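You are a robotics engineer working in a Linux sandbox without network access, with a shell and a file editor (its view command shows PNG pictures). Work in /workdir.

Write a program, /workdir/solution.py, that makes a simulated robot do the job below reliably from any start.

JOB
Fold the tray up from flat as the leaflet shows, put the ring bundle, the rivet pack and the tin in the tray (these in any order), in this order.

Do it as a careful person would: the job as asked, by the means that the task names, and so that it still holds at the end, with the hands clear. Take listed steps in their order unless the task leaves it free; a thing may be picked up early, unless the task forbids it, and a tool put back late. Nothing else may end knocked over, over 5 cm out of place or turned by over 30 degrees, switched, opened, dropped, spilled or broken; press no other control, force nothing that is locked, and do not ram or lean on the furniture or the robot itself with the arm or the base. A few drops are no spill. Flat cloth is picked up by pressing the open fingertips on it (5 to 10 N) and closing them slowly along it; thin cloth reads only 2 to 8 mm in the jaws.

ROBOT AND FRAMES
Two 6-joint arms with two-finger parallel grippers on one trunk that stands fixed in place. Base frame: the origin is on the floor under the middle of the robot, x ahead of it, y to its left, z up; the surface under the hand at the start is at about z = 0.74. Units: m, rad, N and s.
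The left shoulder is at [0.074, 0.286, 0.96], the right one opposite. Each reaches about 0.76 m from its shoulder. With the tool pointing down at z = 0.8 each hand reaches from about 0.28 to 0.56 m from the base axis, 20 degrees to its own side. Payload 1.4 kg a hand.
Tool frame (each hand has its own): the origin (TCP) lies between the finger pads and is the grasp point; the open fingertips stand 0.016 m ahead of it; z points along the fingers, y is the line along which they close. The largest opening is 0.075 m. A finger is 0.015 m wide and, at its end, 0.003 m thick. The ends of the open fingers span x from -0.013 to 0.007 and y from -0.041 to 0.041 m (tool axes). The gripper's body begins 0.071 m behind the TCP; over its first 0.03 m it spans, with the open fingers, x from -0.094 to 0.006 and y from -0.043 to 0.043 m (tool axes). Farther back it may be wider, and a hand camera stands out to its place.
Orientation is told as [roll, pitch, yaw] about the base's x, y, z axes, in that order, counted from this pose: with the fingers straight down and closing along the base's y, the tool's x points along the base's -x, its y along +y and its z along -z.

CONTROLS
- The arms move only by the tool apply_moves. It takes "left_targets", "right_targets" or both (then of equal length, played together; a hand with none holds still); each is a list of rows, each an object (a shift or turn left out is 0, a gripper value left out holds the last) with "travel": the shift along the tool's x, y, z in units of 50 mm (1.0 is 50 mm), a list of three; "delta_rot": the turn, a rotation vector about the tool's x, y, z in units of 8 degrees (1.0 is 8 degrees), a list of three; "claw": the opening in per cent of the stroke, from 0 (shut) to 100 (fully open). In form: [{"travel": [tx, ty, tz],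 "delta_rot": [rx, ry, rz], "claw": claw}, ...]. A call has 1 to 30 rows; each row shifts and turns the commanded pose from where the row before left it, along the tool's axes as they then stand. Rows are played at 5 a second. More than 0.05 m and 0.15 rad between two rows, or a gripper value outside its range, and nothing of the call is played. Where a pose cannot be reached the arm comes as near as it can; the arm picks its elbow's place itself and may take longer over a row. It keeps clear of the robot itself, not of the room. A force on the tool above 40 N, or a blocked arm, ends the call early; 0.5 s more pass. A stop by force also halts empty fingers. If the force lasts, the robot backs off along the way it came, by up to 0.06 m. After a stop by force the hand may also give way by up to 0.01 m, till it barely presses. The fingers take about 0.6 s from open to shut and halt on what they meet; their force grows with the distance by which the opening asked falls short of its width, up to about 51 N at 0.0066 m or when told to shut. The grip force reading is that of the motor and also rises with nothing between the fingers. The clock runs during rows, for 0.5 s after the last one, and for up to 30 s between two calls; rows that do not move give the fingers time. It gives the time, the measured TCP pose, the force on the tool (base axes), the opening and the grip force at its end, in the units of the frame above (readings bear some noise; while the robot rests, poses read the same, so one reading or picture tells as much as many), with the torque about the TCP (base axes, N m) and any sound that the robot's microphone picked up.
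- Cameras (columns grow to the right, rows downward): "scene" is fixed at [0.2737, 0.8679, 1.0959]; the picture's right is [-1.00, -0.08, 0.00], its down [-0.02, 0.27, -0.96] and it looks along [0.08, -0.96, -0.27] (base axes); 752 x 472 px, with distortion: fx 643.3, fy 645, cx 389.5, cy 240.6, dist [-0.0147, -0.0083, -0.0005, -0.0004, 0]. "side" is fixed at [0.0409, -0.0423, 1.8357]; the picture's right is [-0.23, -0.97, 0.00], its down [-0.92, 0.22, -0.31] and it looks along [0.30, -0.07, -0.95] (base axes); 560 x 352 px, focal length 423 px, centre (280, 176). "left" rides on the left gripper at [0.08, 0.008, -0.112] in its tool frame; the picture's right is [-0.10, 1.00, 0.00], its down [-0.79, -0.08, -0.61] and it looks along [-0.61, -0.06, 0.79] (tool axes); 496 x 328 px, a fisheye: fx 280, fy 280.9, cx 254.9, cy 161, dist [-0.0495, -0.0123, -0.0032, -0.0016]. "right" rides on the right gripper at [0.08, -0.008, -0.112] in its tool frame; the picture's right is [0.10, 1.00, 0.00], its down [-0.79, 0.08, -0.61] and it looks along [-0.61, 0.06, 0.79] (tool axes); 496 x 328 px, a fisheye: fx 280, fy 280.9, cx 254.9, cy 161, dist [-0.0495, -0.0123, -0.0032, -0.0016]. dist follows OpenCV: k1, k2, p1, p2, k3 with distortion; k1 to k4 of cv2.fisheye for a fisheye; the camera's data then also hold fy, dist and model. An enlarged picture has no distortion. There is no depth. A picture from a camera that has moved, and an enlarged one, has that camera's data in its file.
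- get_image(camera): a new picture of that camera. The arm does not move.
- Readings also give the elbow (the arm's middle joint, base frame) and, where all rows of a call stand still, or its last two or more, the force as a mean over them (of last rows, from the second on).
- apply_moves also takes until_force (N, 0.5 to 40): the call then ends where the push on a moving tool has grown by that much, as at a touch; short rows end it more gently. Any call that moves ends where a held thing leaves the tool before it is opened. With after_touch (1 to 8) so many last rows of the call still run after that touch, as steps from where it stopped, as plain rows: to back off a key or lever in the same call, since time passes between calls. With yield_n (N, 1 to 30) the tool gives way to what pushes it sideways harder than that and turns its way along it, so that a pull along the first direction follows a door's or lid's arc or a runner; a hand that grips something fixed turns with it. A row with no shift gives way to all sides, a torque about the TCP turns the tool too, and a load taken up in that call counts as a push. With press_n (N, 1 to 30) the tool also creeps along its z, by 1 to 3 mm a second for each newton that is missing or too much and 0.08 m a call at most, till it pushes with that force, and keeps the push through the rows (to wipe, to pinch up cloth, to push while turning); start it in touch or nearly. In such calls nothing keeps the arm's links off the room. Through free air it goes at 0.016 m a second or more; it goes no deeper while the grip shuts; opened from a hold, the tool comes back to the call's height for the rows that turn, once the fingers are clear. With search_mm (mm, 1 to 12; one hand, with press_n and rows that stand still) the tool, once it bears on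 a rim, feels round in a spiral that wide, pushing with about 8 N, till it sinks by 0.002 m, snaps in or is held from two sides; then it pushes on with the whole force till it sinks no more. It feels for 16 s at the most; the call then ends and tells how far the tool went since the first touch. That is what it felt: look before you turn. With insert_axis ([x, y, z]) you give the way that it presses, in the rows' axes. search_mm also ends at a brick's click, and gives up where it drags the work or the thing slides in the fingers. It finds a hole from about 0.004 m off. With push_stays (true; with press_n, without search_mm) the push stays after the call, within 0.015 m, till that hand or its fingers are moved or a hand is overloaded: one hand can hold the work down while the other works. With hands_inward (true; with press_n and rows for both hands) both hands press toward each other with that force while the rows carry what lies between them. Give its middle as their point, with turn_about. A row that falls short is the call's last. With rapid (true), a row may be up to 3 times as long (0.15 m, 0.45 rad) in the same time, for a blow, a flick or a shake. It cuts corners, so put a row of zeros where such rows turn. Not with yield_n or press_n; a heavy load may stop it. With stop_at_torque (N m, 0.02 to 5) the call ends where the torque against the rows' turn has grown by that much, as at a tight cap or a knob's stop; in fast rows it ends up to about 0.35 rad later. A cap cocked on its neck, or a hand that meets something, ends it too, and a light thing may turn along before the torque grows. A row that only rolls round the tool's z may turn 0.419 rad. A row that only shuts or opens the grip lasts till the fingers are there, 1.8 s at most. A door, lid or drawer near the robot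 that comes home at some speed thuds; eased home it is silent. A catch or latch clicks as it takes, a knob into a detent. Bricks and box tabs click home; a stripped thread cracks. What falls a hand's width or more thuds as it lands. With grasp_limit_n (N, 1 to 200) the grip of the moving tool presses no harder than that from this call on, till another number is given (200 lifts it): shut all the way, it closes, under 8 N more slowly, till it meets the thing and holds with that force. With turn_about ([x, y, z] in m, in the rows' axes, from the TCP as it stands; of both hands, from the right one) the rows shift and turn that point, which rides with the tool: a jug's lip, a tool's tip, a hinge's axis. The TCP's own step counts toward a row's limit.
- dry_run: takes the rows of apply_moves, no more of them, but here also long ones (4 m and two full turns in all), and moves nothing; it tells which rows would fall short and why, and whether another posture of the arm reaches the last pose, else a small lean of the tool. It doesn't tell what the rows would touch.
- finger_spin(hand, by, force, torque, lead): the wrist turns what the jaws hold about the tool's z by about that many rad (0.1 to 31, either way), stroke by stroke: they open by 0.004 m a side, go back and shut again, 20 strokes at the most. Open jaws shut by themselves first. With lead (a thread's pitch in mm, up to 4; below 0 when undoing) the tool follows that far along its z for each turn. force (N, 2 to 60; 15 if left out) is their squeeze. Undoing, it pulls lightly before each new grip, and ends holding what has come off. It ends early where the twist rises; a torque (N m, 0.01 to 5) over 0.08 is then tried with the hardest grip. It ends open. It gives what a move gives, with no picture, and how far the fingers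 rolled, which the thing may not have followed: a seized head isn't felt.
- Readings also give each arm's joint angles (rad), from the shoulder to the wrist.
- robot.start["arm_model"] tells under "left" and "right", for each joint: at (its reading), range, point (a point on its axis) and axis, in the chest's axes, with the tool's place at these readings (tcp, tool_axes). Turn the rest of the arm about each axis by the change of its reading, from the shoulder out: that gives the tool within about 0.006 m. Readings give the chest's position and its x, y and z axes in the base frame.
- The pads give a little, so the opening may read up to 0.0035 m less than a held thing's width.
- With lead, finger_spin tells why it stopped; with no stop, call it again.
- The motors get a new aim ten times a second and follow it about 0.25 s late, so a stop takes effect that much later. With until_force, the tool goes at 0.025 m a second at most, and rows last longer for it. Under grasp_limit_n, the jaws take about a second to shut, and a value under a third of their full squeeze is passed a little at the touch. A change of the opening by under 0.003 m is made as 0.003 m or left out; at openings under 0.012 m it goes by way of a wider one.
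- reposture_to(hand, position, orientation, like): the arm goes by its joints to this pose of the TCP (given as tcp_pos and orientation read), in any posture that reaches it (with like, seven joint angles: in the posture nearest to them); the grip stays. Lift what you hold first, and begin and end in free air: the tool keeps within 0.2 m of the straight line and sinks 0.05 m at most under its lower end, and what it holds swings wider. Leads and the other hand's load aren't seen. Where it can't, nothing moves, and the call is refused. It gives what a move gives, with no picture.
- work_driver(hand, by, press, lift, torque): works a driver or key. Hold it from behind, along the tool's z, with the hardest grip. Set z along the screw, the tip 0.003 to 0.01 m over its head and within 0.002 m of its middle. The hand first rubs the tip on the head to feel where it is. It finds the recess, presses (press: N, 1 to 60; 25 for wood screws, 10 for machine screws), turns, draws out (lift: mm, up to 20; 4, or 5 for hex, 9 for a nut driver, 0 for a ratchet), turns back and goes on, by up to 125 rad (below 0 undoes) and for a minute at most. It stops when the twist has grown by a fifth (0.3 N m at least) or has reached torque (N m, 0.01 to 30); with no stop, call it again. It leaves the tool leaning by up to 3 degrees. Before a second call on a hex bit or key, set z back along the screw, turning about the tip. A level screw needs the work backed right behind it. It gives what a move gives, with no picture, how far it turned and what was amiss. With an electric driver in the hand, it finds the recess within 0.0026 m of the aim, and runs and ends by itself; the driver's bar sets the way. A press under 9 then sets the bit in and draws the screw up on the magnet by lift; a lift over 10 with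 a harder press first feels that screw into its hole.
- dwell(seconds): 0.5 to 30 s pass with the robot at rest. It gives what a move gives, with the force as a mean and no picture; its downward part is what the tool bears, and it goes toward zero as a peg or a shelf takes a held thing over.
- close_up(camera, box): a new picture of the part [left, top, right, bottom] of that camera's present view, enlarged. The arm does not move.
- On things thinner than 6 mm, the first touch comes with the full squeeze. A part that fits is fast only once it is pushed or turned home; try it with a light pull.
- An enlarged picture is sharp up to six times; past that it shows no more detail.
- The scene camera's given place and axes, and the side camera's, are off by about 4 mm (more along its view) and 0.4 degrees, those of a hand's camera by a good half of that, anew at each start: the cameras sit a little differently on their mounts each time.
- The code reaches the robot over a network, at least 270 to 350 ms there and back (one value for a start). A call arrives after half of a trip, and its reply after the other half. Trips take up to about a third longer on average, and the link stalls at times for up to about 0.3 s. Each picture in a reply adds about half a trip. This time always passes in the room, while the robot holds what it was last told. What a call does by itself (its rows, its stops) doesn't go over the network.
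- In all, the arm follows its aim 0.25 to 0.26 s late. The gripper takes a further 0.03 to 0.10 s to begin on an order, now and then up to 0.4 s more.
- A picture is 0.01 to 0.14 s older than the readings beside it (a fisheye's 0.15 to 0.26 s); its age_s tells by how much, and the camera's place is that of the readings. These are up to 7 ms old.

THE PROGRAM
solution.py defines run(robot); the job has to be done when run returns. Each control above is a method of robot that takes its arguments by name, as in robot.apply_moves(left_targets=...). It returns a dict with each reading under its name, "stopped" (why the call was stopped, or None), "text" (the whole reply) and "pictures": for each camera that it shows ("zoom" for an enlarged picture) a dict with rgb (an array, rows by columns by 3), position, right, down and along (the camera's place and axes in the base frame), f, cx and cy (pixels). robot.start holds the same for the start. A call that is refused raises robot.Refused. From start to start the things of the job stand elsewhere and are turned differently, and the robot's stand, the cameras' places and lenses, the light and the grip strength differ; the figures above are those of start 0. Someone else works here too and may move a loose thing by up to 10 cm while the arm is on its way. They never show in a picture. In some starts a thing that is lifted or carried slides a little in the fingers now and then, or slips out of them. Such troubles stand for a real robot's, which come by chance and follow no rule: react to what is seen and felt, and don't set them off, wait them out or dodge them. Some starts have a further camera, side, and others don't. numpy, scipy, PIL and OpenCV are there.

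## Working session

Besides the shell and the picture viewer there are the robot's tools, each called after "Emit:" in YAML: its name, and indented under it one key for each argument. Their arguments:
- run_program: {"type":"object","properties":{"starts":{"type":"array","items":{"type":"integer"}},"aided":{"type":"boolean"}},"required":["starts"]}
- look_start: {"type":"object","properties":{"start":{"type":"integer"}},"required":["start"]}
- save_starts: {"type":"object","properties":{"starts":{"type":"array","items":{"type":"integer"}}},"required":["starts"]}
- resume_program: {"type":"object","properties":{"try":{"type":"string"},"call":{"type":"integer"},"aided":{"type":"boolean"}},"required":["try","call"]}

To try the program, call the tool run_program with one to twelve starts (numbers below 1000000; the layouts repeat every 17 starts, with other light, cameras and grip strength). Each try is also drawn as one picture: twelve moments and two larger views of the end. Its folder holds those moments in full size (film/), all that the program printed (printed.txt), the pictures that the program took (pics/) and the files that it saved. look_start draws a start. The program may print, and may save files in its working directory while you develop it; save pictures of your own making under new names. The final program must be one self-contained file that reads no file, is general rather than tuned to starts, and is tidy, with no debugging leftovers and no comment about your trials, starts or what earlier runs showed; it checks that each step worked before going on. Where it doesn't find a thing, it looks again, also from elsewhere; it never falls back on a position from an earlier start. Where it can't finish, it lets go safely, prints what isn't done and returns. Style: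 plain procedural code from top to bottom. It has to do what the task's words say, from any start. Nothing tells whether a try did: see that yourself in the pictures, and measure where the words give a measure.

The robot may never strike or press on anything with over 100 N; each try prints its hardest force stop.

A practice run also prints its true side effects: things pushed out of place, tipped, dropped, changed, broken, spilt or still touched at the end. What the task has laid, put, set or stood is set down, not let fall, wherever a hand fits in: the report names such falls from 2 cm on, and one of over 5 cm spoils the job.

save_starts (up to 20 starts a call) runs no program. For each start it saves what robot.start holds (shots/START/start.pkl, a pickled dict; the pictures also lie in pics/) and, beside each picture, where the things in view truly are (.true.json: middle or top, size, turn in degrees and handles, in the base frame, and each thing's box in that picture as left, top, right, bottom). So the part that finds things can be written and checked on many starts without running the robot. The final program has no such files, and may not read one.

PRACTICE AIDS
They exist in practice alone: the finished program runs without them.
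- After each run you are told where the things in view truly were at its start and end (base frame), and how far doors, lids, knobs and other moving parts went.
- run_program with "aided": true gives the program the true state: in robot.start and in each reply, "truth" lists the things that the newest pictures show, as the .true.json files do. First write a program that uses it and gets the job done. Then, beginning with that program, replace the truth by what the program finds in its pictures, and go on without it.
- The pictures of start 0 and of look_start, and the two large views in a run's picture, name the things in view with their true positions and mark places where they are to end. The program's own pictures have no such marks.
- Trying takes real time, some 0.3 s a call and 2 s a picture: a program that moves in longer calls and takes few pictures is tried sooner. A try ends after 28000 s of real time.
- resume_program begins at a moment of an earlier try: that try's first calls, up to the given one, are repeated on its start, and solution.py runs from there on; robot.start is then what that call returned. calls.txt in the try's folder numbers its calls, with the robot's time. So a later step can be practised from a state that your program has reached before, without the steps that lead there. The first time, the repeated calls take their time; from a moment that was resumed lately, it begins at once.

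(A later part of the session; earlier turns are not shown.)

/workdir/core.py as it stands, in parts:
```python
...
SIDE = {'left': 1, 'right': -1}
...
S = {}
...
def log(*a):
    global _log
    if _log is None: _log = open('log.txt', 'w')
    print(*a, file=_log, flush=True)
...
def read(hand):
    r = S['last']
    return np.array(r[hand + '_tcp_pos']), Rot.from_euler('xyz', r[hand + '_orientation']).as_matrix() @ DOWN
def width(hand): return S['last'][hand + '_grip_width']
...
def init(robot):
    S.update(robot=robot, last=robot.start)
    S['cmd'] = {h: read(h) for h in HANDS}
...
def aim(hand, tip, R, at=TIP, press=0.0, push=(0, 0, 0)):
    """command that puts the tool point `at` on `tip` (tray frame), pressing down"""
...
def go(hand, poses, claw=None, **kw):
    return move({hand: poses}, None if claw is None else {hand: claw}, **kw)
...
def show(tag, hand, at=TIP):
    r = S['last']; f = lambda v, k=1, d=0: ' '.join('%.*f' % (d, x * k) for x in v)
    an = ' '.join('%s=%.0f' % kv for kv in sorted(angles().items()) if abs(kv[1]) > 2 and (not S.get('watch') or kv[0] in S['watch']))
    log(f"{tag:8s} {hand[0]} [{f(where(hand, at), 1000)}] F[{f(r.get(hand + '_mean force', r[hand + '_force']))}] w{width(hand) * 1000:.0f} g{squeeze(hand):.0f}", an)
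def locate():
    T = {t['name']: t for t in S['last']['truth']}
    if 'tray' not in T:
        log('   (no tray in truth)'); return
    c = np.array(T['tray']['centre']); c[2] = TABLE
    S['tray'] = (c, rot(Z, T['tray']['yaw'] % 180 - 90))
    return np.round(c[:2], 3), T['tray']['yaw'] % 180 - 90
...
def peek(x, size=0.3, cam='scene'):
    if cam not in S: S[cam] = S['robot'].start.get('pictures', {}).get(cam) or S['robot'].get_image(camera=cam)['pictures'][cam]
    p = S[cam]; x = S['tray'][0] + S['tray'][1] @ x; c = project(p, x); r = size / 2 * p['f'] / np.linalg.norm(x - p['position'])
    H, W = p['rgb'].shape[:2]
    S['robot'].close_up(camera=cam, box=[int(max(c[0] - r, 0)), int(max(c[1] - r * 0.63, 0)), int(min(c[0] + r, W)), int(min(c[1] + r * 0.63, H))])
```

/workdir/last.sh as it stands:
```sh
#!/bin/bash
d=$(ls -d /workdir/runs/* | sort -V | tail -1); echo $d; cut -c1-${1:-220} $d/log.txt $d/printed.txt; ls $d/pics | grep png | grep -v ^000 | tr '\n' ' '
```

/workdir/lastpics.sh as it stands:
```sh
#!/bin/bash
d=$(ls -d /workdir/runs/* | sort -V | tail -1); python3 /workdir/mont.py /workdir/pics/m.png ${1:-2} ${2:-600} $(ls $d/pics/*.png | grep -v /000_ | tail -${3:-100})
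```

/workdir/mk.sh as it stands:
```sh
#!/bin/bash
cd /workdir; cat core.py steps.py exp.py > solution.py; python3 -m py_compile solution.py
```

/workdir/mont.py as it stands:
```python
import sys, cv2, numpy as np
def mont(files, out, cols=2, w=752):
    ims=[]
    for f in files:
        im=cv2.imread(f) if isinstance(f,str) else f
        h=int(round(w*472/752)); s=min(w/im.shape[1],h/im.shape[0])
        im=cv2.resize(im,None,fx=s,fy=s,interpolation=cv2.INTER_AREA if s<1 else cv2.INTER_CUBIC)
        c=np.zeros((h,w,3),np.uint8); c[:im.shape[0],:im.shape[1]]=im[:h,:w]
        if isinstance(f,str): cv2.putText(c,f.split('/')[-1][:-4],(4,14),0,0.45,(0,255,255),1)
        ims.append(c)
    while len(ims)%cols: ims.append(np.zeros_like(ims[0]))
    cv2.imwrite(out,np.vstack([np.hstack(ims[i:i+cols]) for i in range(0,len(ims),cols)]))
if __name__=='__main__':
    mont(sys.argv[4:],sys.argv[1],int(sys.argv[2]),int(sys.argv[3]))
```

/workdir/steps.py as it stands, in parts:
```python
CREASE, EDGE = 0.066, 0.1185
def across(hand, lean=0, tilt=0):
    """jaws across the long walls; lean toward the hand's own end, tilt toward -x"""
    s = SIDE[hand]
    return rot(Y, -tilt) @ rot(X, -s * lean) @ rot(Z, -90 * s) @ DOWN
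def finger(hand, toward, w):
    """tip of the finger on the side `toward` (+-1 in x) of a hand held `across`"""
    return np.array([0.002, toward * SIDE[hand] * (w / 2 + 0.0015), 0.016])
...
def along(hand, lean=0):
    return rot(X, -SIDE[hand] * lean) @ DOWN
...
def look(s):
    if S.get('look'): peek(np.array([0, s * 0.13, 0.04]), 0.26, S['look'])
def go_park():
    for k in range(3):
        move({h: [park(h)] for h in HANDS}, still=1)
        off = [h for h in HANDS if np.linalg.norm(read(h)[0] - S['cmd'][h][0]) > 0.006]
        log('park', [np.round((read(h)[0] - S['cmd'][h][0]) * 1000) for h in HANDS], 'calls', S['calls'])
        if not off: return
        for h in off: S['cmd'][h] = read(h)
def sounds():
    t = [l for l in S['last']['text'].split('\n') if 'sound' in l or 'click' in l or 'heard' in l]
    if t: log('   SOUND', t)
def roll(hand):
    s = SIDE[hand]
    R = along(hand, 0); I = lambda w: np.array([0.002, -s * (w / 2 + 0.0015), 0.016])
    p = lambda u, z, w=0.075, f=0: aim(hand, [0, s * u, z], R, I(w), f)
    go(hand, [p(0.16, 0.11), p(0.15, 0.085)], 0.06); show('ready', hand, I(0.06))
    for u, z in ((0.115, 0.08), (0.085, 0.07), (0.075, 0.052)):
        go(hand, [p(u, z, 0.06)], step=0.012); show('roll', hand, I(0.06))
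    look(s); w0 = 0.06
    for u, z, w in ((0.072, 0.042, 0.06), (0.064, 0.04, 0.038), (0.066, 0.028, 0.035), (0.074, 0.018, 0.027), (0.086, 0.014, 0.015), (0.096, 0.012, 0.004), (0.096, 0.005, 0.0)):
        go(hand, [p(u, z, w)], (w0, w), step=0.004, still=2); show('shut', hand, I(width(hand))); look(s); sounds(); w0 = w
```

```bash
cd /workdir && ./last.sh; ./lastpics.sh 3 400 9
```

```text
/workdir/runs/038_start0
(array([ 0.369, -0.015]), 0.0)
open     l [0 113 18] F[0 -2 5] w75 g0 bw=70 fw=70 rbe=70 rfe=69 riw=59 row=45 rwt=13
free     l [2 167 89] F[3 -2 -1] w75 g0 bw=70 fw=70 rbe=67 rfe=68 riw=55 row=42 rwt=13
ready    l [1 180 63] F[1 1 2] w60 g0 bw=70 fw=70 rbe=67 rfe=68 riw=55 row=42 rwt=13
roll     l [-0 139 53] F[2 1 -1] w60 g0 bw=70 fw=70 rbe=68 rfe=68 riw=57 row=43 rwt=22
roll     l [-1 126 52] F[-2 6 8] w60 g0 bw=70 fw=70 rbe=75 rfe=75 riw=60 row=48 rwt=42
roll     l [-1 137 40] F[-2 10 11] w59 g0 bw=78 fw=75 rbe=66 rfe=69 riw=46 row=29 rwt=66
shut     l [-1 103 12] F[-1 2 2] w60 g0 bw=75 fw=77 rbe=94 rfe=117 riw=95 row=20 rwt=81
shut     l [-1 116 10] F[1 5 3] w37 g2 bw=73 fw=75 rbe=67 rfe=104 riw=59 row=22 rwt=44
shut     l [-2 118 9] F[1 5 8] w34 g2 bw=74 fw=75 rbe=68 rfe=102 riw=51 row=19 rwt=64
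shut     l [-2 122 9] F[3 3 12] w29 g16 bw=74 fw=74 rbe=70 rfe=93 riw=31 row=18 rwt=84
   STOP stopped in row 4 (left hand): the held thing left the tool; the commanded pose is now the measured one
shut     l [-4 144 6] F[-1 4 11] w16 g0 bw=74 fw=73 rbe=67 rfe=69 riw=49 row=3 rwt=42
shut     l [1 92 9] F[1 -0 -0] w4 g0 bw=73 fw=72 rbe=66 rfe=68 riw=46 row=6 rwt=41
shut     l [3 90 5] F[-1 1 1] w2 g6 bw=73 fw=72 rbe=66 rfe=68 riw=32 rwt=58
184_scene.png 185_zoom.png 190_zoom.png 192_zoom.png 194_zoom.png 196_zoom.png 199_zoom.png 201_zoom.png 203_zoom.png 206_zoom.png 
```

View /workdir/pics/m.png

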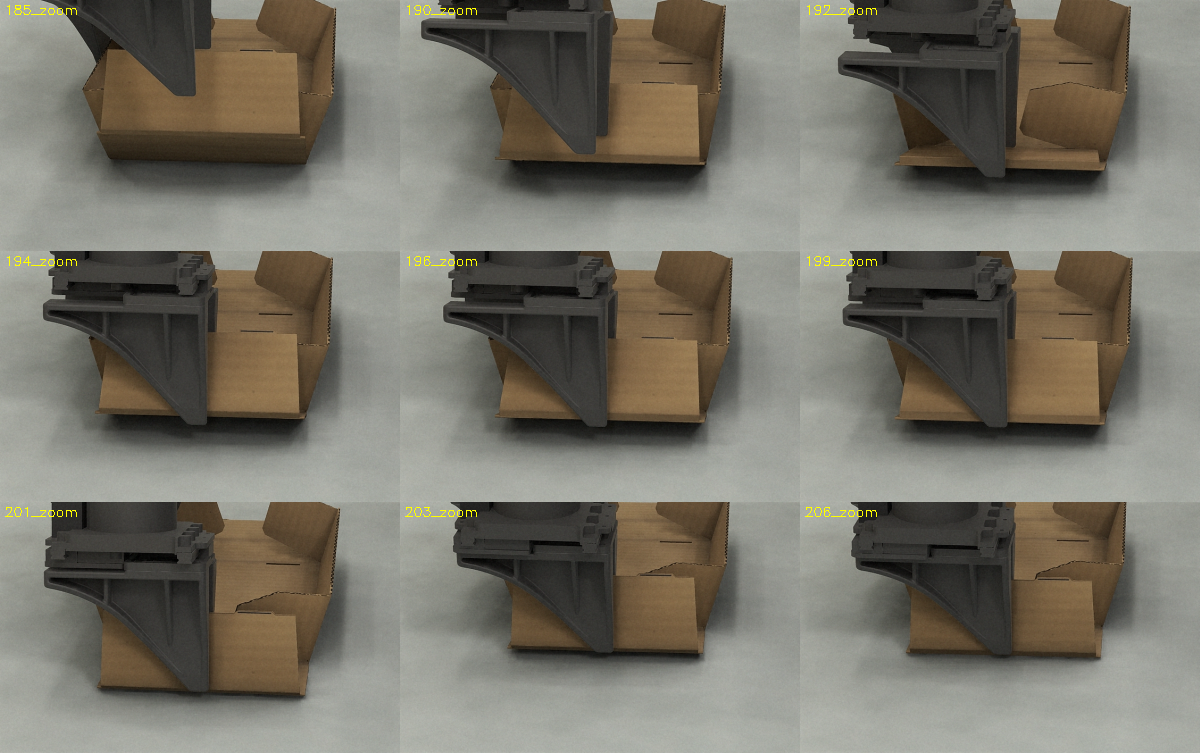

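```bash
cd /workdir
python3 - <<'E'
s=open('steps.py').read()
i=s.index("def roll(hand)")
s=s[:i]+'''def roll(hand):
    s = SIDE[hand]
    F = lambda w: np.array([0.002, s * w / 2, 0.016])
    p = lambda u, z, lean, w, f=0: aim(hand, [0, s * u, z], along(hand, lean), F(w), 1e-6, -s * f * Y)
    go(hand, [p(0.2, 0.08, 45, 0.038), p(0.19, 0.042, 45, 0.038)], 0.038); show('ready', hand, F(0.038))
    for u, f in ((0.14, 1), (0.12, 1), (0.103, 1.5)):
        go(hand, [p(u, 0.042, 45, 0.038, f)], step=0.012); show('roll', hand, F(0.038))
    look(s); w0 = 0.038
    for z, lean, w in ((0.042, 25, 0.038), (0.042, 5, 0.038), (0.03, 0, 0.036), (0.02, 0, 0.028), (0.016, 0, 0.016), (0.014, 0, 0.005), (0.005, 0, 0.0)):
        go(hand, [p(0.103, z, lean, w, 1.5)], (w0, w), step=0.005, still=2); show('shut', hand, F(width(hand))); look(s); sounds(); w0 = w
'''
open('steps.py','w').write(s)
E
cat > exp.py <<'E'
def run(robot):
    init(robot); log(locate()); S['look']='scene'; S['watch']='bw fw rbe rfe riw row rwt'.split()
    h='left'; c=S['cmd'][h]
    go(h,[],0.075,still=3); show('open',h)
    go(h,[(c[0]+[0,0.01,0.05],c[1]),(c[0]+[0,0.08,0.1],c[1])],still=2); S['cmd'][h]=read(h); show('free',h); log(locate())
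    roll('left')
E
./mk.sh
```

```text
(no output)
```

Emit:
resume_program:
  try: "037_start0"
  call: 142
  aided: true

```text
start 0: the program ran to its end; ended at 339 s after 22 calls; force stops 0; side effects: kit tray is still touched; kit tray right inner is still touched; picture: runs/039_start0/film.png
truly, at the start (base frame, m): tray middle [0.313, -0.029, 0.741], turned 92.0 degrees; ring bundle middle [0.479, 0.303, 0.761], turned 171.0 degrees; tray inside top [0.309, -0.029, 0.742], turned 92.0 degrees; rivet pack middle [0.542, -0.419, 0.756], turned 128.0 degrees; tin middle [0.258, -0.441, 0.756], turned -117.0 degrees; tray right outer wall middle [0.308, 0.098, 0.741], turned to 0.0 degrees (shut 90.0, open 0.0); tray right back ear middle [0.218, 0.096, 0.741], turned to 0.0 degrees (shut 90.0, open 0.0); tray back wall middle [0.221, -0.032, 0.741], turned to 0.0 degrees (shut 90.0, open 0.0); tray right wall top middle [0.307, 0.126, 0.741], turned to 0.0 degrees (shut 90.0, open 0.0); tray right inner wall middle [0.306, 0.154, 0.741], turned to 0.0 degrees (shut 90.0, open 0.0); tray right front ear middle [0.399, 0.102, 0.741], turned to 0.0 degrees (shut 90.0, open 0.0); tray front wall middle [0.405, -0.026, 0.741], turned to 0.0 degrees (shut 90.0, open 0.0); tray left wall top middle [0.318, -0.184, 0.741], turned to 0.0 degrees (shut 90.0, open 0.0); tray left outer wall middle [0.317, -0.156, 0.741], turned to 0.0 degrees (shut 90.0, open 0.0); tray left inner wall middle [0.319, -0.212, 0.741], turned to 0.0 degrees (shut 90.0, open 0.0); tray left back ear middle [0.226, -0.16, 0.741], turned to 0.0 degrees (shut 90.0, open 0.0)
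truly, at the end (base frame, m): tray middle [0.369, -0.015, 0.741], turned 90.0 degrees; ring bundle middle [0.479, 0.303, 0.761], turned 171.0 degrees; tray inside top [0.365, -0.015, 0.742], turned 90.0 degrees; rivet pack middle [0.542, -0.419, 0.756], turned 128.0 degrees; tin middle [0.258, -0.441, 0.756], turned -117.0 degrees; tray right wall top middle [0.368, 0.053, 0.783], turned to 70.9 degrees (shut 90.0, open 0.0); tray front wall middle [0.446, -0.014, 0.765], turned to 65.1 degrees (shut 90.0, open 0.0); tray right inner wall middle [0.369, 0.032, 0.764], turned to 26.9 degrees (shut 90.0, open 0.0); tray right outer wall middle [0.368, 0.071, 0.762], turned to 125.4 degrees (shut 90.0, open 0.0); tray right front ear middle [0.441, 0.055, 0.765], turned to 172.0 degrees (shut 90.0, open 0.0); tray left front ear middle [0.424, -0.128, 0.774], turned to 58.1 degrees (shut 90.0, open 0.0); tray right back ear middle [0.296, 0.054, 0.765], turned to 172.0 degrees (shut 90.0, open 0.0); tray back wall middle [0.292, -0.016, 0.765], turned to 65.1 degrees (shut 90.0, open 0.0); tray left outer wall middle [0.37, -0.142, 0.741], turned to 0.5 degrees (shut 90.0, open 0.0); tray left wall top middle [0.37, -0.17, 0.742], turned to 0.9 degrees (shut 90.0, open 0.0); tray left back ear middle [0.317, -0.128, 0.774], turned to 61.4 degrees (shut 90.0, open 0.0)
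truly, parts that move: tray right outer wall turns from 90 (shut) to 0 (open) degrees: 0 at the start, 0 to 125.4 on the way, 125.4 at the end; tray right back ear turns from 90 (shut) to 0 (open) degrees: 0 at the start, 0 to 172 on the way, 172 at the end; tray back wall turns from 90 (shut) to 0 (open) degrees: 0 at the start, 0 to 77.1 on the way, 65.1 at the end; tray right wall top turns from 90 (shut) to 0 (open) degrees: 0 at the start, -5.2 to 71.3 on the way, 70.9 at the end; tray right inner wall turns from 90 (shut) to 0 (open) degrees: 0 at the start, 0 to 101 on the way, 26.9 at the end; tray right front ear turns from 90 (shut) to 0 (open) degrees: 0 at the start, 0 to 172 on the way, 172 at the end; tray front wall turns from 90 (shut) to 0 (open) degrees: 0 at the start, 0 to 77.1 on the way, 65.1 at the end; tray left wall top turns from 90 (shut) to 0 (open) degrees: 0 at the start, 0 to 0.9 on the way, 0.9 at the end
```

```bash
cd /workdir && ./last.sh; ./lastpics.sh 4 320 8
```

```text
/workdir/runs/039_start0
(array([ 0.369, -0.015]), 0.0)
open     l [-1 115 15] F[0 -1 5] w75 g0 bw=70 fw=70 rbe=70 rfe=69 riw=59 row=45 rwt=13
free     l [1 183 120] F[1 -1 -2] w75 g0 bw=70 fw=70 rbe=70 rfe=69 riw=59 row=45 rwt=13
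(array([ 0.369, -0.015]), 0.0)
ready    l [3 194 46] F[-2 0 2] w38 g0 bw=70 fw=70 rbe=70 rfe=69 riw=59 row=45 rwt=13
roll     l [2 141 46] F[-3 0 -0] w38 g0 bw=70 fw=70 rbe=70 rfe=69 riw=59 row=46 rwt=25
roll     l [2 126 51] F[4 6 4] w38 g0 bw=68 fw=68 rbe=77 rfe=78 riw=47 row=56 rwt=49
roll     l [2 100 58] F[-1 2 4] w38 g0 bw=69 fw=68 rbe=107 rfe=107 riw=42 row=86 rwt=40
shut     l [7 94 58] F[-3 2 4] w38 g0 bw=70 fw=70 rbe=114 rfe=114 riw=42 row=93 rwt=34
shut     l [8 93 58] F[-4 3 5] w38 g0 bw=71 fw=70 rbe=116 rfe=116 riw=44 row=94 rwt=33
shut     l [8 90 57] F[-2 3 9] w35 g0 bw=72 fw=72 rbe=122 rfe=122 riw=46 row=98 rwt=30
shut     l [8 87 55] F[-1 2 13] w28 g0 bw=74 fw=74 rbe=129 rfe=129 riw=35 row=102 rwt=38
shut     l [10 84 54] F[2 -1 14] w15 g0 bw=75 fw=75 rbe=141 rfe=141 riw=24 row=106 rwt=45
shut     l [10 80 53] F[1 -1 15] w4 g0 bw=77 fw=77 rbe=150 rfe=150 riw=25 row=109 rwt=42
shut     l [10 68 41] F[-2 -2 11] w0 g35 bw=66 fw=66 rbe=172 rfe=172 riw=27 row=125 rwt=71
188_scene.png 189_zoom.png 191_zoom.png 193_zoom.png 195_zoom.png 197_zoom.png 199_zoom.png 202_zoom.png 204_zoom.png 
```

View /workdir/pics/m.png

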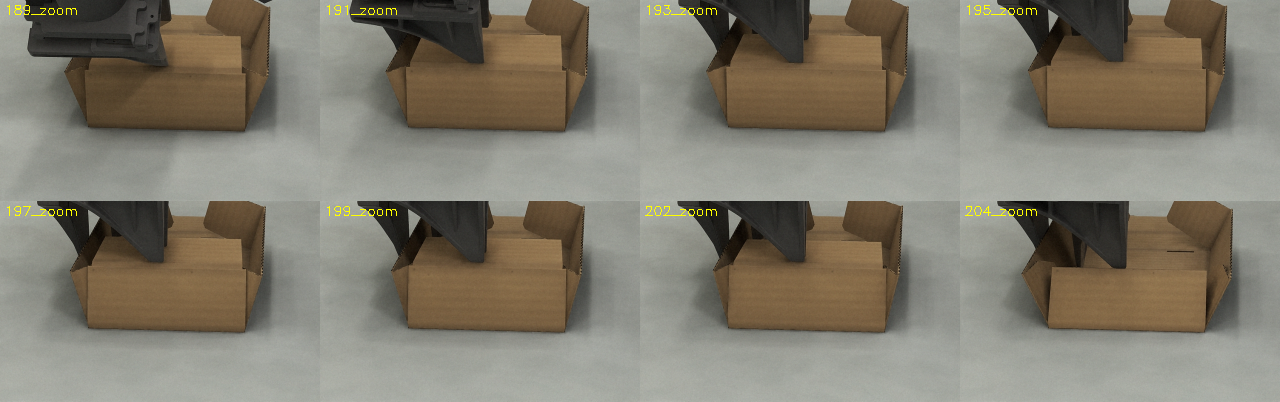

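```bash
cd /workdir
cat >> steps.py <<'E'
def flatten2(n, hand='right', c=0.054):
    R = lambda t: across(hand, 15, n * t); A = lambda w: finger(hand, -n, w)
    a = lambda z: np.array([n * (CREASE - c), SIDE[hand] * 0.02, z])
    p = lambda t, w, f=0, press=15: aim(hand, a(0.002), R(t), A(w), press, -n * f * X)
    go(hand, [aim(hand, a(0.085), R(0), A(0.075))], 0.075, grasp_limit_n=200)
    go(hand, [aim(hand, a(0.012), R(0), A(0.075)), aim(hand, a(0.002), R(0), A(0.075)), p(0, 0.075)], step=0.015); show('down', hand, A(0.075))
    go(hand, [p(0, w, f) for w, f in ((0.07, 0), (0.065, 1), (0.06, 2), (0.055, 2))], (0.075, 0.055), still=1)
    go(hand, [p(t, 0.055, 2) for t in (10, 20, 30)]); show('tilt', hand, A(width(hand)))
    go(hand, [p(30, w, 2) for w in (0.05, 0.045, 0.04, 0.035, 0.03)], (0.055, 0.03), still=2); show('close', hand, A(width(hand)))
    go(hand, [p(30, w, 2) for w in (0.026, 0.022, 0.018, 0.014)], (0.03, 0.014), still=2); show('close', hand, A(width(hand))); peek(np.array([n*0.05,0.1,0.01]),0.15)
    go(hand, [p(t, 0.014, 0, 22) for t in (20, 10)], still=2); show('press', hand, A(width(hand)))
    if n > 0: S['last'] = S['robot'].dwell(seconds=30); show('dwell', hand)
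    go(hand, [p(30, 0.014, 0, 12)])
    go(hand, [p(30 - 30 * k, 0.014 + 0.061 * k, 0, 10) for k in np.linspace(0.1, 1, 10)], (0.014, 0.075))
    go(hand, [aim(hand, a(0.002), R(0), A(0.075)), aim(hand, a(0.085), R(0), A(0.075))], step=0.02); show('off', hand); log(locate())
E
cat > exp.py <<'E'
def run(robot):
    init(robot); log(locate())
    flatten2(-1); flatten2(1); go_park(); show('end','left')
E
./mk.sh
```

```text
(no output)
```

Emit:
resume_program:
  try: "037_start0"
  call: 63
  aided: true

```text
start 0: the program ran to its end; ended at 248 s after 25 calls; force stops 0; side effects: none; picture: runs/040_start0/film.png
truly, at the start (base frame, m): tray middle [0.313, -0.029, 0.741], turned 92.0 degrees; ring bundle middle [0.479, 0.303, 0.761], turned 171.0 degrees; tray inside top [0.309, -0.029, 0.742], turned 92.0 degrees; rivet pack middle [0.542, -0.419, 0.756], turned 128.0 degrees; tin middle [0.258, -0.441, 0.756], turned -117.0 degrees; tray right outer wall middle [0.308, 0.098, 0.741], turned to 0.0 degrees (shut 90.0, open 0.0); tray right back ear middle [0.218, 0.096, 0.741], turned to 0.0 degrees (shut 90.0, open 0.0); tray back wall middle [0.221, -0.032, 0.741], turned to 0.0 degrees (shut 90.0, open 0.0); tray right wall top middle [0.307, 0.126, 0.741], turned to 0.0 degrees (shut 90.0, open 0.0); tray right inner wall middle [0.306, 0.154, 0.741], turned to 0.0 degrees (shut 90.0, open 0.0); tray right front ear middle [0.399, 0.102, 0.741], turned to 0.0 degrees (shut 90.0, open 0.0); tray front wall middle [0.405, -0.026, 0.741], turned to 0.0 degrees (shut 90.0, open 0.0); tray left wall top middle [0.318, -0.184, 0.741], turned to 0.0 degrees (shut 90.0, open 0.0); tray left outer wall middle [0.317, -0.156,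 0.741], turned to 0.0 degrees (shut 90.0, open 0.0); tray left inner wall middle [0.319, -0.212, 0.741], turned to 0.0 degrees (shut 90.0, open 0.0); tray left back ear middle [0.226, -0.16, 0.741], turned to 0.0 degrees (shut 90.0, open 0.0)
truly, at the end (base frame, m): tray middle [0.335, -0.005, 0.741], turned 90.0 degrees; ring bundle middle [0.479, 0.303, 0.761], turned 171.0 degrees; tray inside top [0.331, -0.005, 0.742], turned 90.0 degrees; rivet pack middle [0.542, -0.419, 0.756], turned 128.0 degrees; tin middle [0.258, -0.441, 0.756], turned -117.0 degrees; tray right inner wall middle [0.334, 0.178, 0.741], turned to -0.0 degrees (shut 90.0, open 0.0); tray left inner wall middle [0.337, -0.188, 0.741], turned to -0.0 degrees (shut 90.0, open 0.0); tray right wall top middle [0.334, 0.15, 0.741], turned to 0.0 degrees (shut 90.0, open 0.0); tray left wall top middle [0.336, -0.16, 0.741], turned to 0.0 degrees (shut 90.0, open 0.0); tray right back ear middle [0.263, 0.122, 0.765], turned to -4.0 degrees (shut 90.0, open 0.0); tray right front ear middle [0.405, 0.123, 0.765], turned to -7.4 degrees (shut 90.0, open 0.0); tray left back ear middle [0.265, -0.133, 0.765], turned to -4.0 degrees (shut 90.0, open 0.0); tray right outer wall middle [0.334, 0.122, 0.741], turned to 0.1 degrees (shut 90.0, open 0.0); tray left front ear middle [0.407, -0.132, 0.765], turned to -7.4 degrees (shut 90.0, open 0.0); tray left outer wall middle [0.336, -0.132, 0.741], turned to 0.1 degrees (shut 90.0, open 0.0); tray back wall middle [0.266, -0.006, 0.767], turned to 82.4 degrees (shut 90.0, open 0.0)
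truly, parts that move: tray right outer wall turns from 90 (shut) to 0 (open) degrees: 0 at the start, 0 to 0.1 on the way, 0.1 at the end; tray right back ear turns from 90 (shut) to 0 (open) degrees: 0 at the start, -16.9 to 0 on the way, -4 at the end; tray back wall turns from 90 (shut) to 0 (open) degrees: 0 at the start, 0 to 145.4 on the way, 82.4 at the end; tray right wall top turns from 90 (shut) to 0 (open) degrees: 0 at the start, 0 to 0.1 on the way, 0 at the end; tray right inner wall turns from 90 (shut) to 0 (open) degrees: 0 at the start, 0 to 0 on the way, -0 at the end; tray right front ear turns from 90 (shut) to 0 (open) degrees: 0 at the start, -20.8 to 0.1 on the way, -7.4 at the end; tray front wall turns from 90 (shut) to 0 (open) degrees: 0 at the start, 0 to 150.9 on the way, 86.8 at the end; tray left wall top turns from 90 (shut) to 0 (open) degrees: 0 at the start, 0 to 0 on the way, 0 at the end
```

```bash
cd /workdir && ./last.sh; ./lastpics.sh 2 500 2
```

```text
/workdir/runs/040_start0
(array([ 0.355, -0.002]), 1.0)
down     r [-15 -18 3] F[1 2 16] w75 g0 bw=73 fw=72
tilt     r [-12 -17 5] F[-6 -2 15] w54 g0 bw=107 fw=72
close    r [-15 -16 5] F[-3 -1 14] w30 g1 bw=141 fw=72 lbe=-6 rbe=-6
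close    r [-21 -18 5] F[-3 1 15] w14 g4 bw=145 fw=72 lbe=-16 rbe=-16
press    r [-28 -20 3] F[0 1 21] w14 g2 bw=113 fw=71 lbe=-4 rbe=-4
off      r [-54 -17 84] F[4 4 -2] w69 g0 bw=83 fw=71 lbe=-4 rbe=-4
(array([ 0.381, -0.004]), 0.0)
down     r [12 -20 4] F[4 4 15] w75 g0 bw=83 fw=71 lbe=-4 rbe=-4
tilt     r [8 -21 3] F[2 1 15] w54 g0 bw=83 fw=111 lbe=-4 rbe=-4
close    r [12 -21 3] F[2 0 14] w30 g2 bw=83 fw=143 lbe=-4 lfe=-10 rbe=-4 rfe=-10
close    r [20 -21 8] F[2 -1 13] w14 g4 bw=83 fw=150 lbe=-4 lfe=-20 rbe=-4 rfe=-20
press    r [22 -23 11] F[-5 -0 23] w17 g19 bw=83 fw=147 lbe=-4 lfe=-20 rbe=-4 rfe=-20
dwell    r [32 -21 13] F[-5 -0 23] w17 g20 bw=83 fw=147 lbe=-4 lfe=-18 rbe=-4 rfe=-18
   STOP stopped in row 4 (right hand): the held thing left the tool; the commanded pose is now the measured one
off      r [43 -23 70] F[-6 -4 -2] w70 g0 bw=82 fw=87 lfe=-7 rbe=-4 rfe=-7
(array([ 0.335, -0.005]), 0.0)
park [array([-0.,  0., -0.]), array([-0., -1., -2.])] calls 21
end      l [-0 240 130] F[4 -0 0] w75 g0 bw=82 lbe=-4 lfe=-7 rbe=-4 rfe=-7
098_scene.png 099_zoom.png 112_zoom.png 
```

```bash
cd /workdir; ls; wc -l core.py steps.py exp.py
```

```text
__pycache__
calfit.py
core.py
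dev.py
exp.py
ident.py
last.sh
lastpics.sh
lib.py
mk.sh
mont.py
pics
runs
shots
solution.py
start0
steps.py
steps_029.py
steps_t.py
survey.py
top.py
  141 core.py
  168 steps.py
    3 exp.py
  312 total
```

```bash
cd /workdir; cat core.py
```

```text
import numpy as np, cv2, pickle
from scipy.spatial.transform import Rotation as Rot
np.set_printoptions(precision=4, suppress=True, linewidth=200)
DOWN = np.diag([-1.0, 1.0, -1.0])
X, Y, Z = np.eye(3)
TIP = np.array([0, 0, 0.016])
TABLE = 0.74
HANDS = ('left', 'right')
SIDE = {'left': 1, 'right': -1}
OTHER = {'left': 'right', 'right': 'left'}
LOW = np.array([-2.583, -1.536, 0.35, -1.536, 0.035, -2.059])
HIGH = np.array([3.019, 2.059, 3.054, 1.536, 3.107, 2.059])
STIFF = np.array([80.0, 80, 80, 11, 11, 10])
S = {}
OFF = {'right': np.radians([1.1, -1.9, 2.0, -3.1, 1.3, -4.8]), 'left': np.radians([1.0, 0.5, -0.4, -0.3, 2.8, -0.3])}
ZB = {'right': -0.003, 'left': 0.003}
_log = None
def log(*a):
    global _log
    if _log is None: _log = open('log.txt', 'w')
    print(*a, file=_log, flush=True)
def rot(axis, deg):
    return Rot.from_rotvec(np.asarray(axis, float) * np.radians(deg)).as_matrix()
def read(hand):
    r = S['last']
    return np.array(r[hand + '_tcp_pos']), Rot.from_euler('xyz', r[hand + '_orientation']).as_matrix() @ DOWN
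def width(hand): return S['last'][hand + '_grip_width']
def squeeze(hand): return S['last'][hand + '_grasp_force']
def init(robot):
    S.update(robot=robot, last=robot.start)
    S['cmd'] = {h: read(h) for h in HANDS}
def ik(hand, pose):
    p, R = pose
    s = -SIDE[hand]
    w = p + R @ [-0.044, 0, -0.166] - [0.06, -0.3 * s, 0.96]
    az = np.arctan2(w[1], w[0])
    e = np.array([np.cos(az), np.sin(az), 0]); n = np.array([-e[1], e[0], 0])
    a = R[:, 2]
    side = np.arcsin(np.clip(a @ n, -1, 1))
    pitch = np.arctan2(a @ e, a[2]) % (2 * np.pi)
    r = w @ e - 0.02 - 0.074 * np.sin(pitch); z = w[2] - 0.074 * np.cos(pitch)
    c = (r * r + z * z - 0.264 ** 2 - 0.2522 ** 2) / (2 * 0.264 * 0.2522)
    bend = np.arccos(np.clip(c, -1, 1))
    q2 = np.arctan2(r, z) - np.arctan2(0.2522 * np.sin(bend), 0.264 + 0.2522 * np.cos(bend))
    q3 = bend + 0.24
    x0 = np.cos(pitch) * e - np.sin(pitch) * Z
    q6 = np.arctan2(np.cross(x0, R[:, 0]) @ a, x0 @ R[:, 0])
    return np.array([az * s, q2, q3, pitch - q2 - q3, np.pi / 2 - side * s, q6 * s])
def fk(hand, q):
    s = -SIDE[hand]
    az = q[0] * s; pitch = q[1] + q[2] + q[3]; side = (np.pi / 2 - q[4]) * s
    e = np.array([np.cos(az), np.sin(az), 0]); n = np.array([-e[1], e[0], 0])
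    arm = lambda t: np.sin(t) * e + np.cos(t) * Z
    w = np.array([0.06, -0.3 * s, 0.96]) + 0.02 * e + 0.264 * arm(q[1]) + 0.2522 * arm(q[1] + q[2] - 0.24) + 0.074 * arm(pitch)
    a = np.cos(side) * arm(pitch) + np.sin(side) * n
    x0 = arm(pitch + np.pi / 2)
    x = np.cos(q[5] * s) * x0 + np.sin(q[5] * s) * np.cross(a, x0)
    R = np.column_stack([x, np.cross(a, x), a])
    return w - R @ [-0.044, 0, -0.166], R
def margin(hand, pose):
    q = ik(hand, pose)
    return min((q - LOW).min(), (HIGH - q).min())
def aim(hand, tip, R, at=TIP, press=0.0, push=(0, 0, 0)):
    """command that puts the tool point `at` on `tip` (tray frame), pressing down"""
    c, B = S['tray']
    R = B @ R
    pose = (c + B @ np.asarray(tip, float) - R @ at - ZB[hand] * Z, R)
    q = ik(hand, pose) - OFF[hand]
    if min((q - LOW).min(), (HIGH - q).min()) < 0.03: log('!!! reach', hand, np.round(q, 2), np.round(tip, 3))
    if press:
        p0, R0 = fk(hand, q); tau = np.zeros(6)
        for i in range(6):
            p, Q = fk(hand, q + 1e-5 * np.eye(6)[i])
            tau[i] = (p + Q @ at - p0 - R0 @ at) @ (B @ push - press * Z) / 1e-5
        q = q + tau / STIFF
    return fk(hand, q)
def where(hand, at=TIP):
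    p, R = fk(hand, ik(hand, read(hand)) + OFF[hand]); c, B = S['tray']
    return (p + R @ at + ZB[hand] * Z - c) @ B
def between(a, b, t):
    w = Rot.from_matrix(a[1].T @ b[1]).as_rotvec()
    return a[0] + (b[0] - a[0]) * t, a[1] @ Rot.from_rotvec(w * t).as_matrix()
def move(goals, claw=None, step=0.03, still=0, **kw):
    """goals: hand -> list of poses (equal lengths)"""
    at = {h: S['cmd'][h] for h in goals}; rows = {h: [] for h in goals}; poses = {h: [] for h in goals}
    for k in range(max(len(g) for g in goals.values())):
        to = {h: g[min(k, len(g) - 1)] if len(g) else at[h] for h, g in goals.items()}
        n = max(max(np.linalg.norm(to[h][0] - at[h][0]) / step, Rot.from_matrix(at[h][1].T @ to[h][1]).magnitude() / min(0.12, step * 6)) for h in goals)
        n = max(int(np.ceil(n - 1e-6)), 1)
        for h in goals: poses[h] += [between(at[h], to[h], (i + 1) / n) for i in range(n)]
        at = to
    for h in goals:
        poses[h] += [at[h]] * still
        a = S['cmd'][h]
        for i, b in enumerate(poses[h]):
            row = {'travel': (a[1].T @ (b[0] - a[0]) / 0.05).tolist(), 'delta_rot': (Rot.from_matrix(a[1].T @ b[1]).as_rotvec() / np.radians(8)).tolist()}
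            if claw and h in claw:
                w = claw[h]
                if isinstance(w, tuple): w = np.interp(i, [0, len(poses[h]) - still], w)
                row['claw'] = float(np.clip(w / 0.075 * 100, 0, 100))
            rows[h].append(row); a = b
    for i in range(0, len(rows[h]), 30):
        if S.get('dry'):
            t = S['robot'].dry_run(**{h + '_targets': r[i:i + 30] for h, r in rows.items()})['text']
            if not t.startswith('every row'): log('   DRY', t[:400].replace('\n', ' | '))
        S['last'] = S['robot'].apply_moves(**{h + '_targets': r[i:i + 30] for h, r in rows.items()}, **kw)
        S['calls'] = S.get('calls', 0) + 1
        short = [l for l in S['last']['text'].split('\n') if 'out of reach' in l]
        if S['last']['stopped'] or short:
            why = S['last']['stopped'] or short[0]
            log('   STOP', why[:200])
            for h in (HANDS if 'blocked' in why else goals): S['cmd'][h] = read(h)
            return False
    S['cmd'].update(at)
    return True
def go(hand, poses, claw=None, **kw):
    return move({hand: poses}, None if claw is None else {hand: claw}, **kw)
def angles():
    out = {}
    for t in S['last'].get('truth', []):
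        if 'now' in t: out[''.join(w[0] for w in t['name'].split()[1:])] = t['now']
    return out
def show(tag, hand, at=TIP):
    r = S['last']; f = lambda v, k=1, d=0: ' '.join('%.*f' % (d, x * k) for x in v)
    an = ' '.join('%s=%.0f' % kv for kv in sorted(angles().items()) if abs(kv[1]) > 2 and (not S.get('watch') or kv[0] in S['watch']))
    log(f"{tag:8s} {hand[0]} [{f(where(hand, at), 1000)}] F[{f(r.get(hand + '_mean force', r[hand + '_force']))}] w{width(hand) * 1000:.0f} g{squeeze(hand):.0f}", an)
def locate():
    T = {t['name']: t for t in S['last']['truth']}
    if 'tray' not in T:
        log('   (no tray in truth)'); return
    c = np.array(T['tray']['centre']); c[2] = TABLE
    S['tray'] = (c, rot(Z, T['tray']['yaw'] % 180 - 90))
    return np.round(c[:2], 3), T['tray']['yaw'] % 180 - 90
def project(p, X):
    c = (np.asarray(X) - p['position']) @ np.column_stack([p['right'], p['down'], p['along']])
    return np.array([c[0] / c[2] * p['f'] + p['cx'], c[1] / c[2] * p['f'] + p['cy']])
def peek(x, size=0.3, cam='scene'):
    if cam not in S: S[cam] = S['robot'].start.get('pictures', {}).get(cam) or S['robot'].get_image(camera=cam)['pictures'][cam]
    p = S[cam]; x = S['tray'][0] + S['tray'][1] @ x; c = project(p, x); r = size / 2 * p['f'] / np.linalg.norm(x - p['position'])
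    H, W = p['rgb'].shape[:2]
    S['robot'].close_up(camera=cam, box=[int(max(c[0] - r, 0)), int(max(c[1] - r * 0.63, 0)), int(min(c[0] + r, W)), int(min(c[1] + r * 0.63, H))])
```

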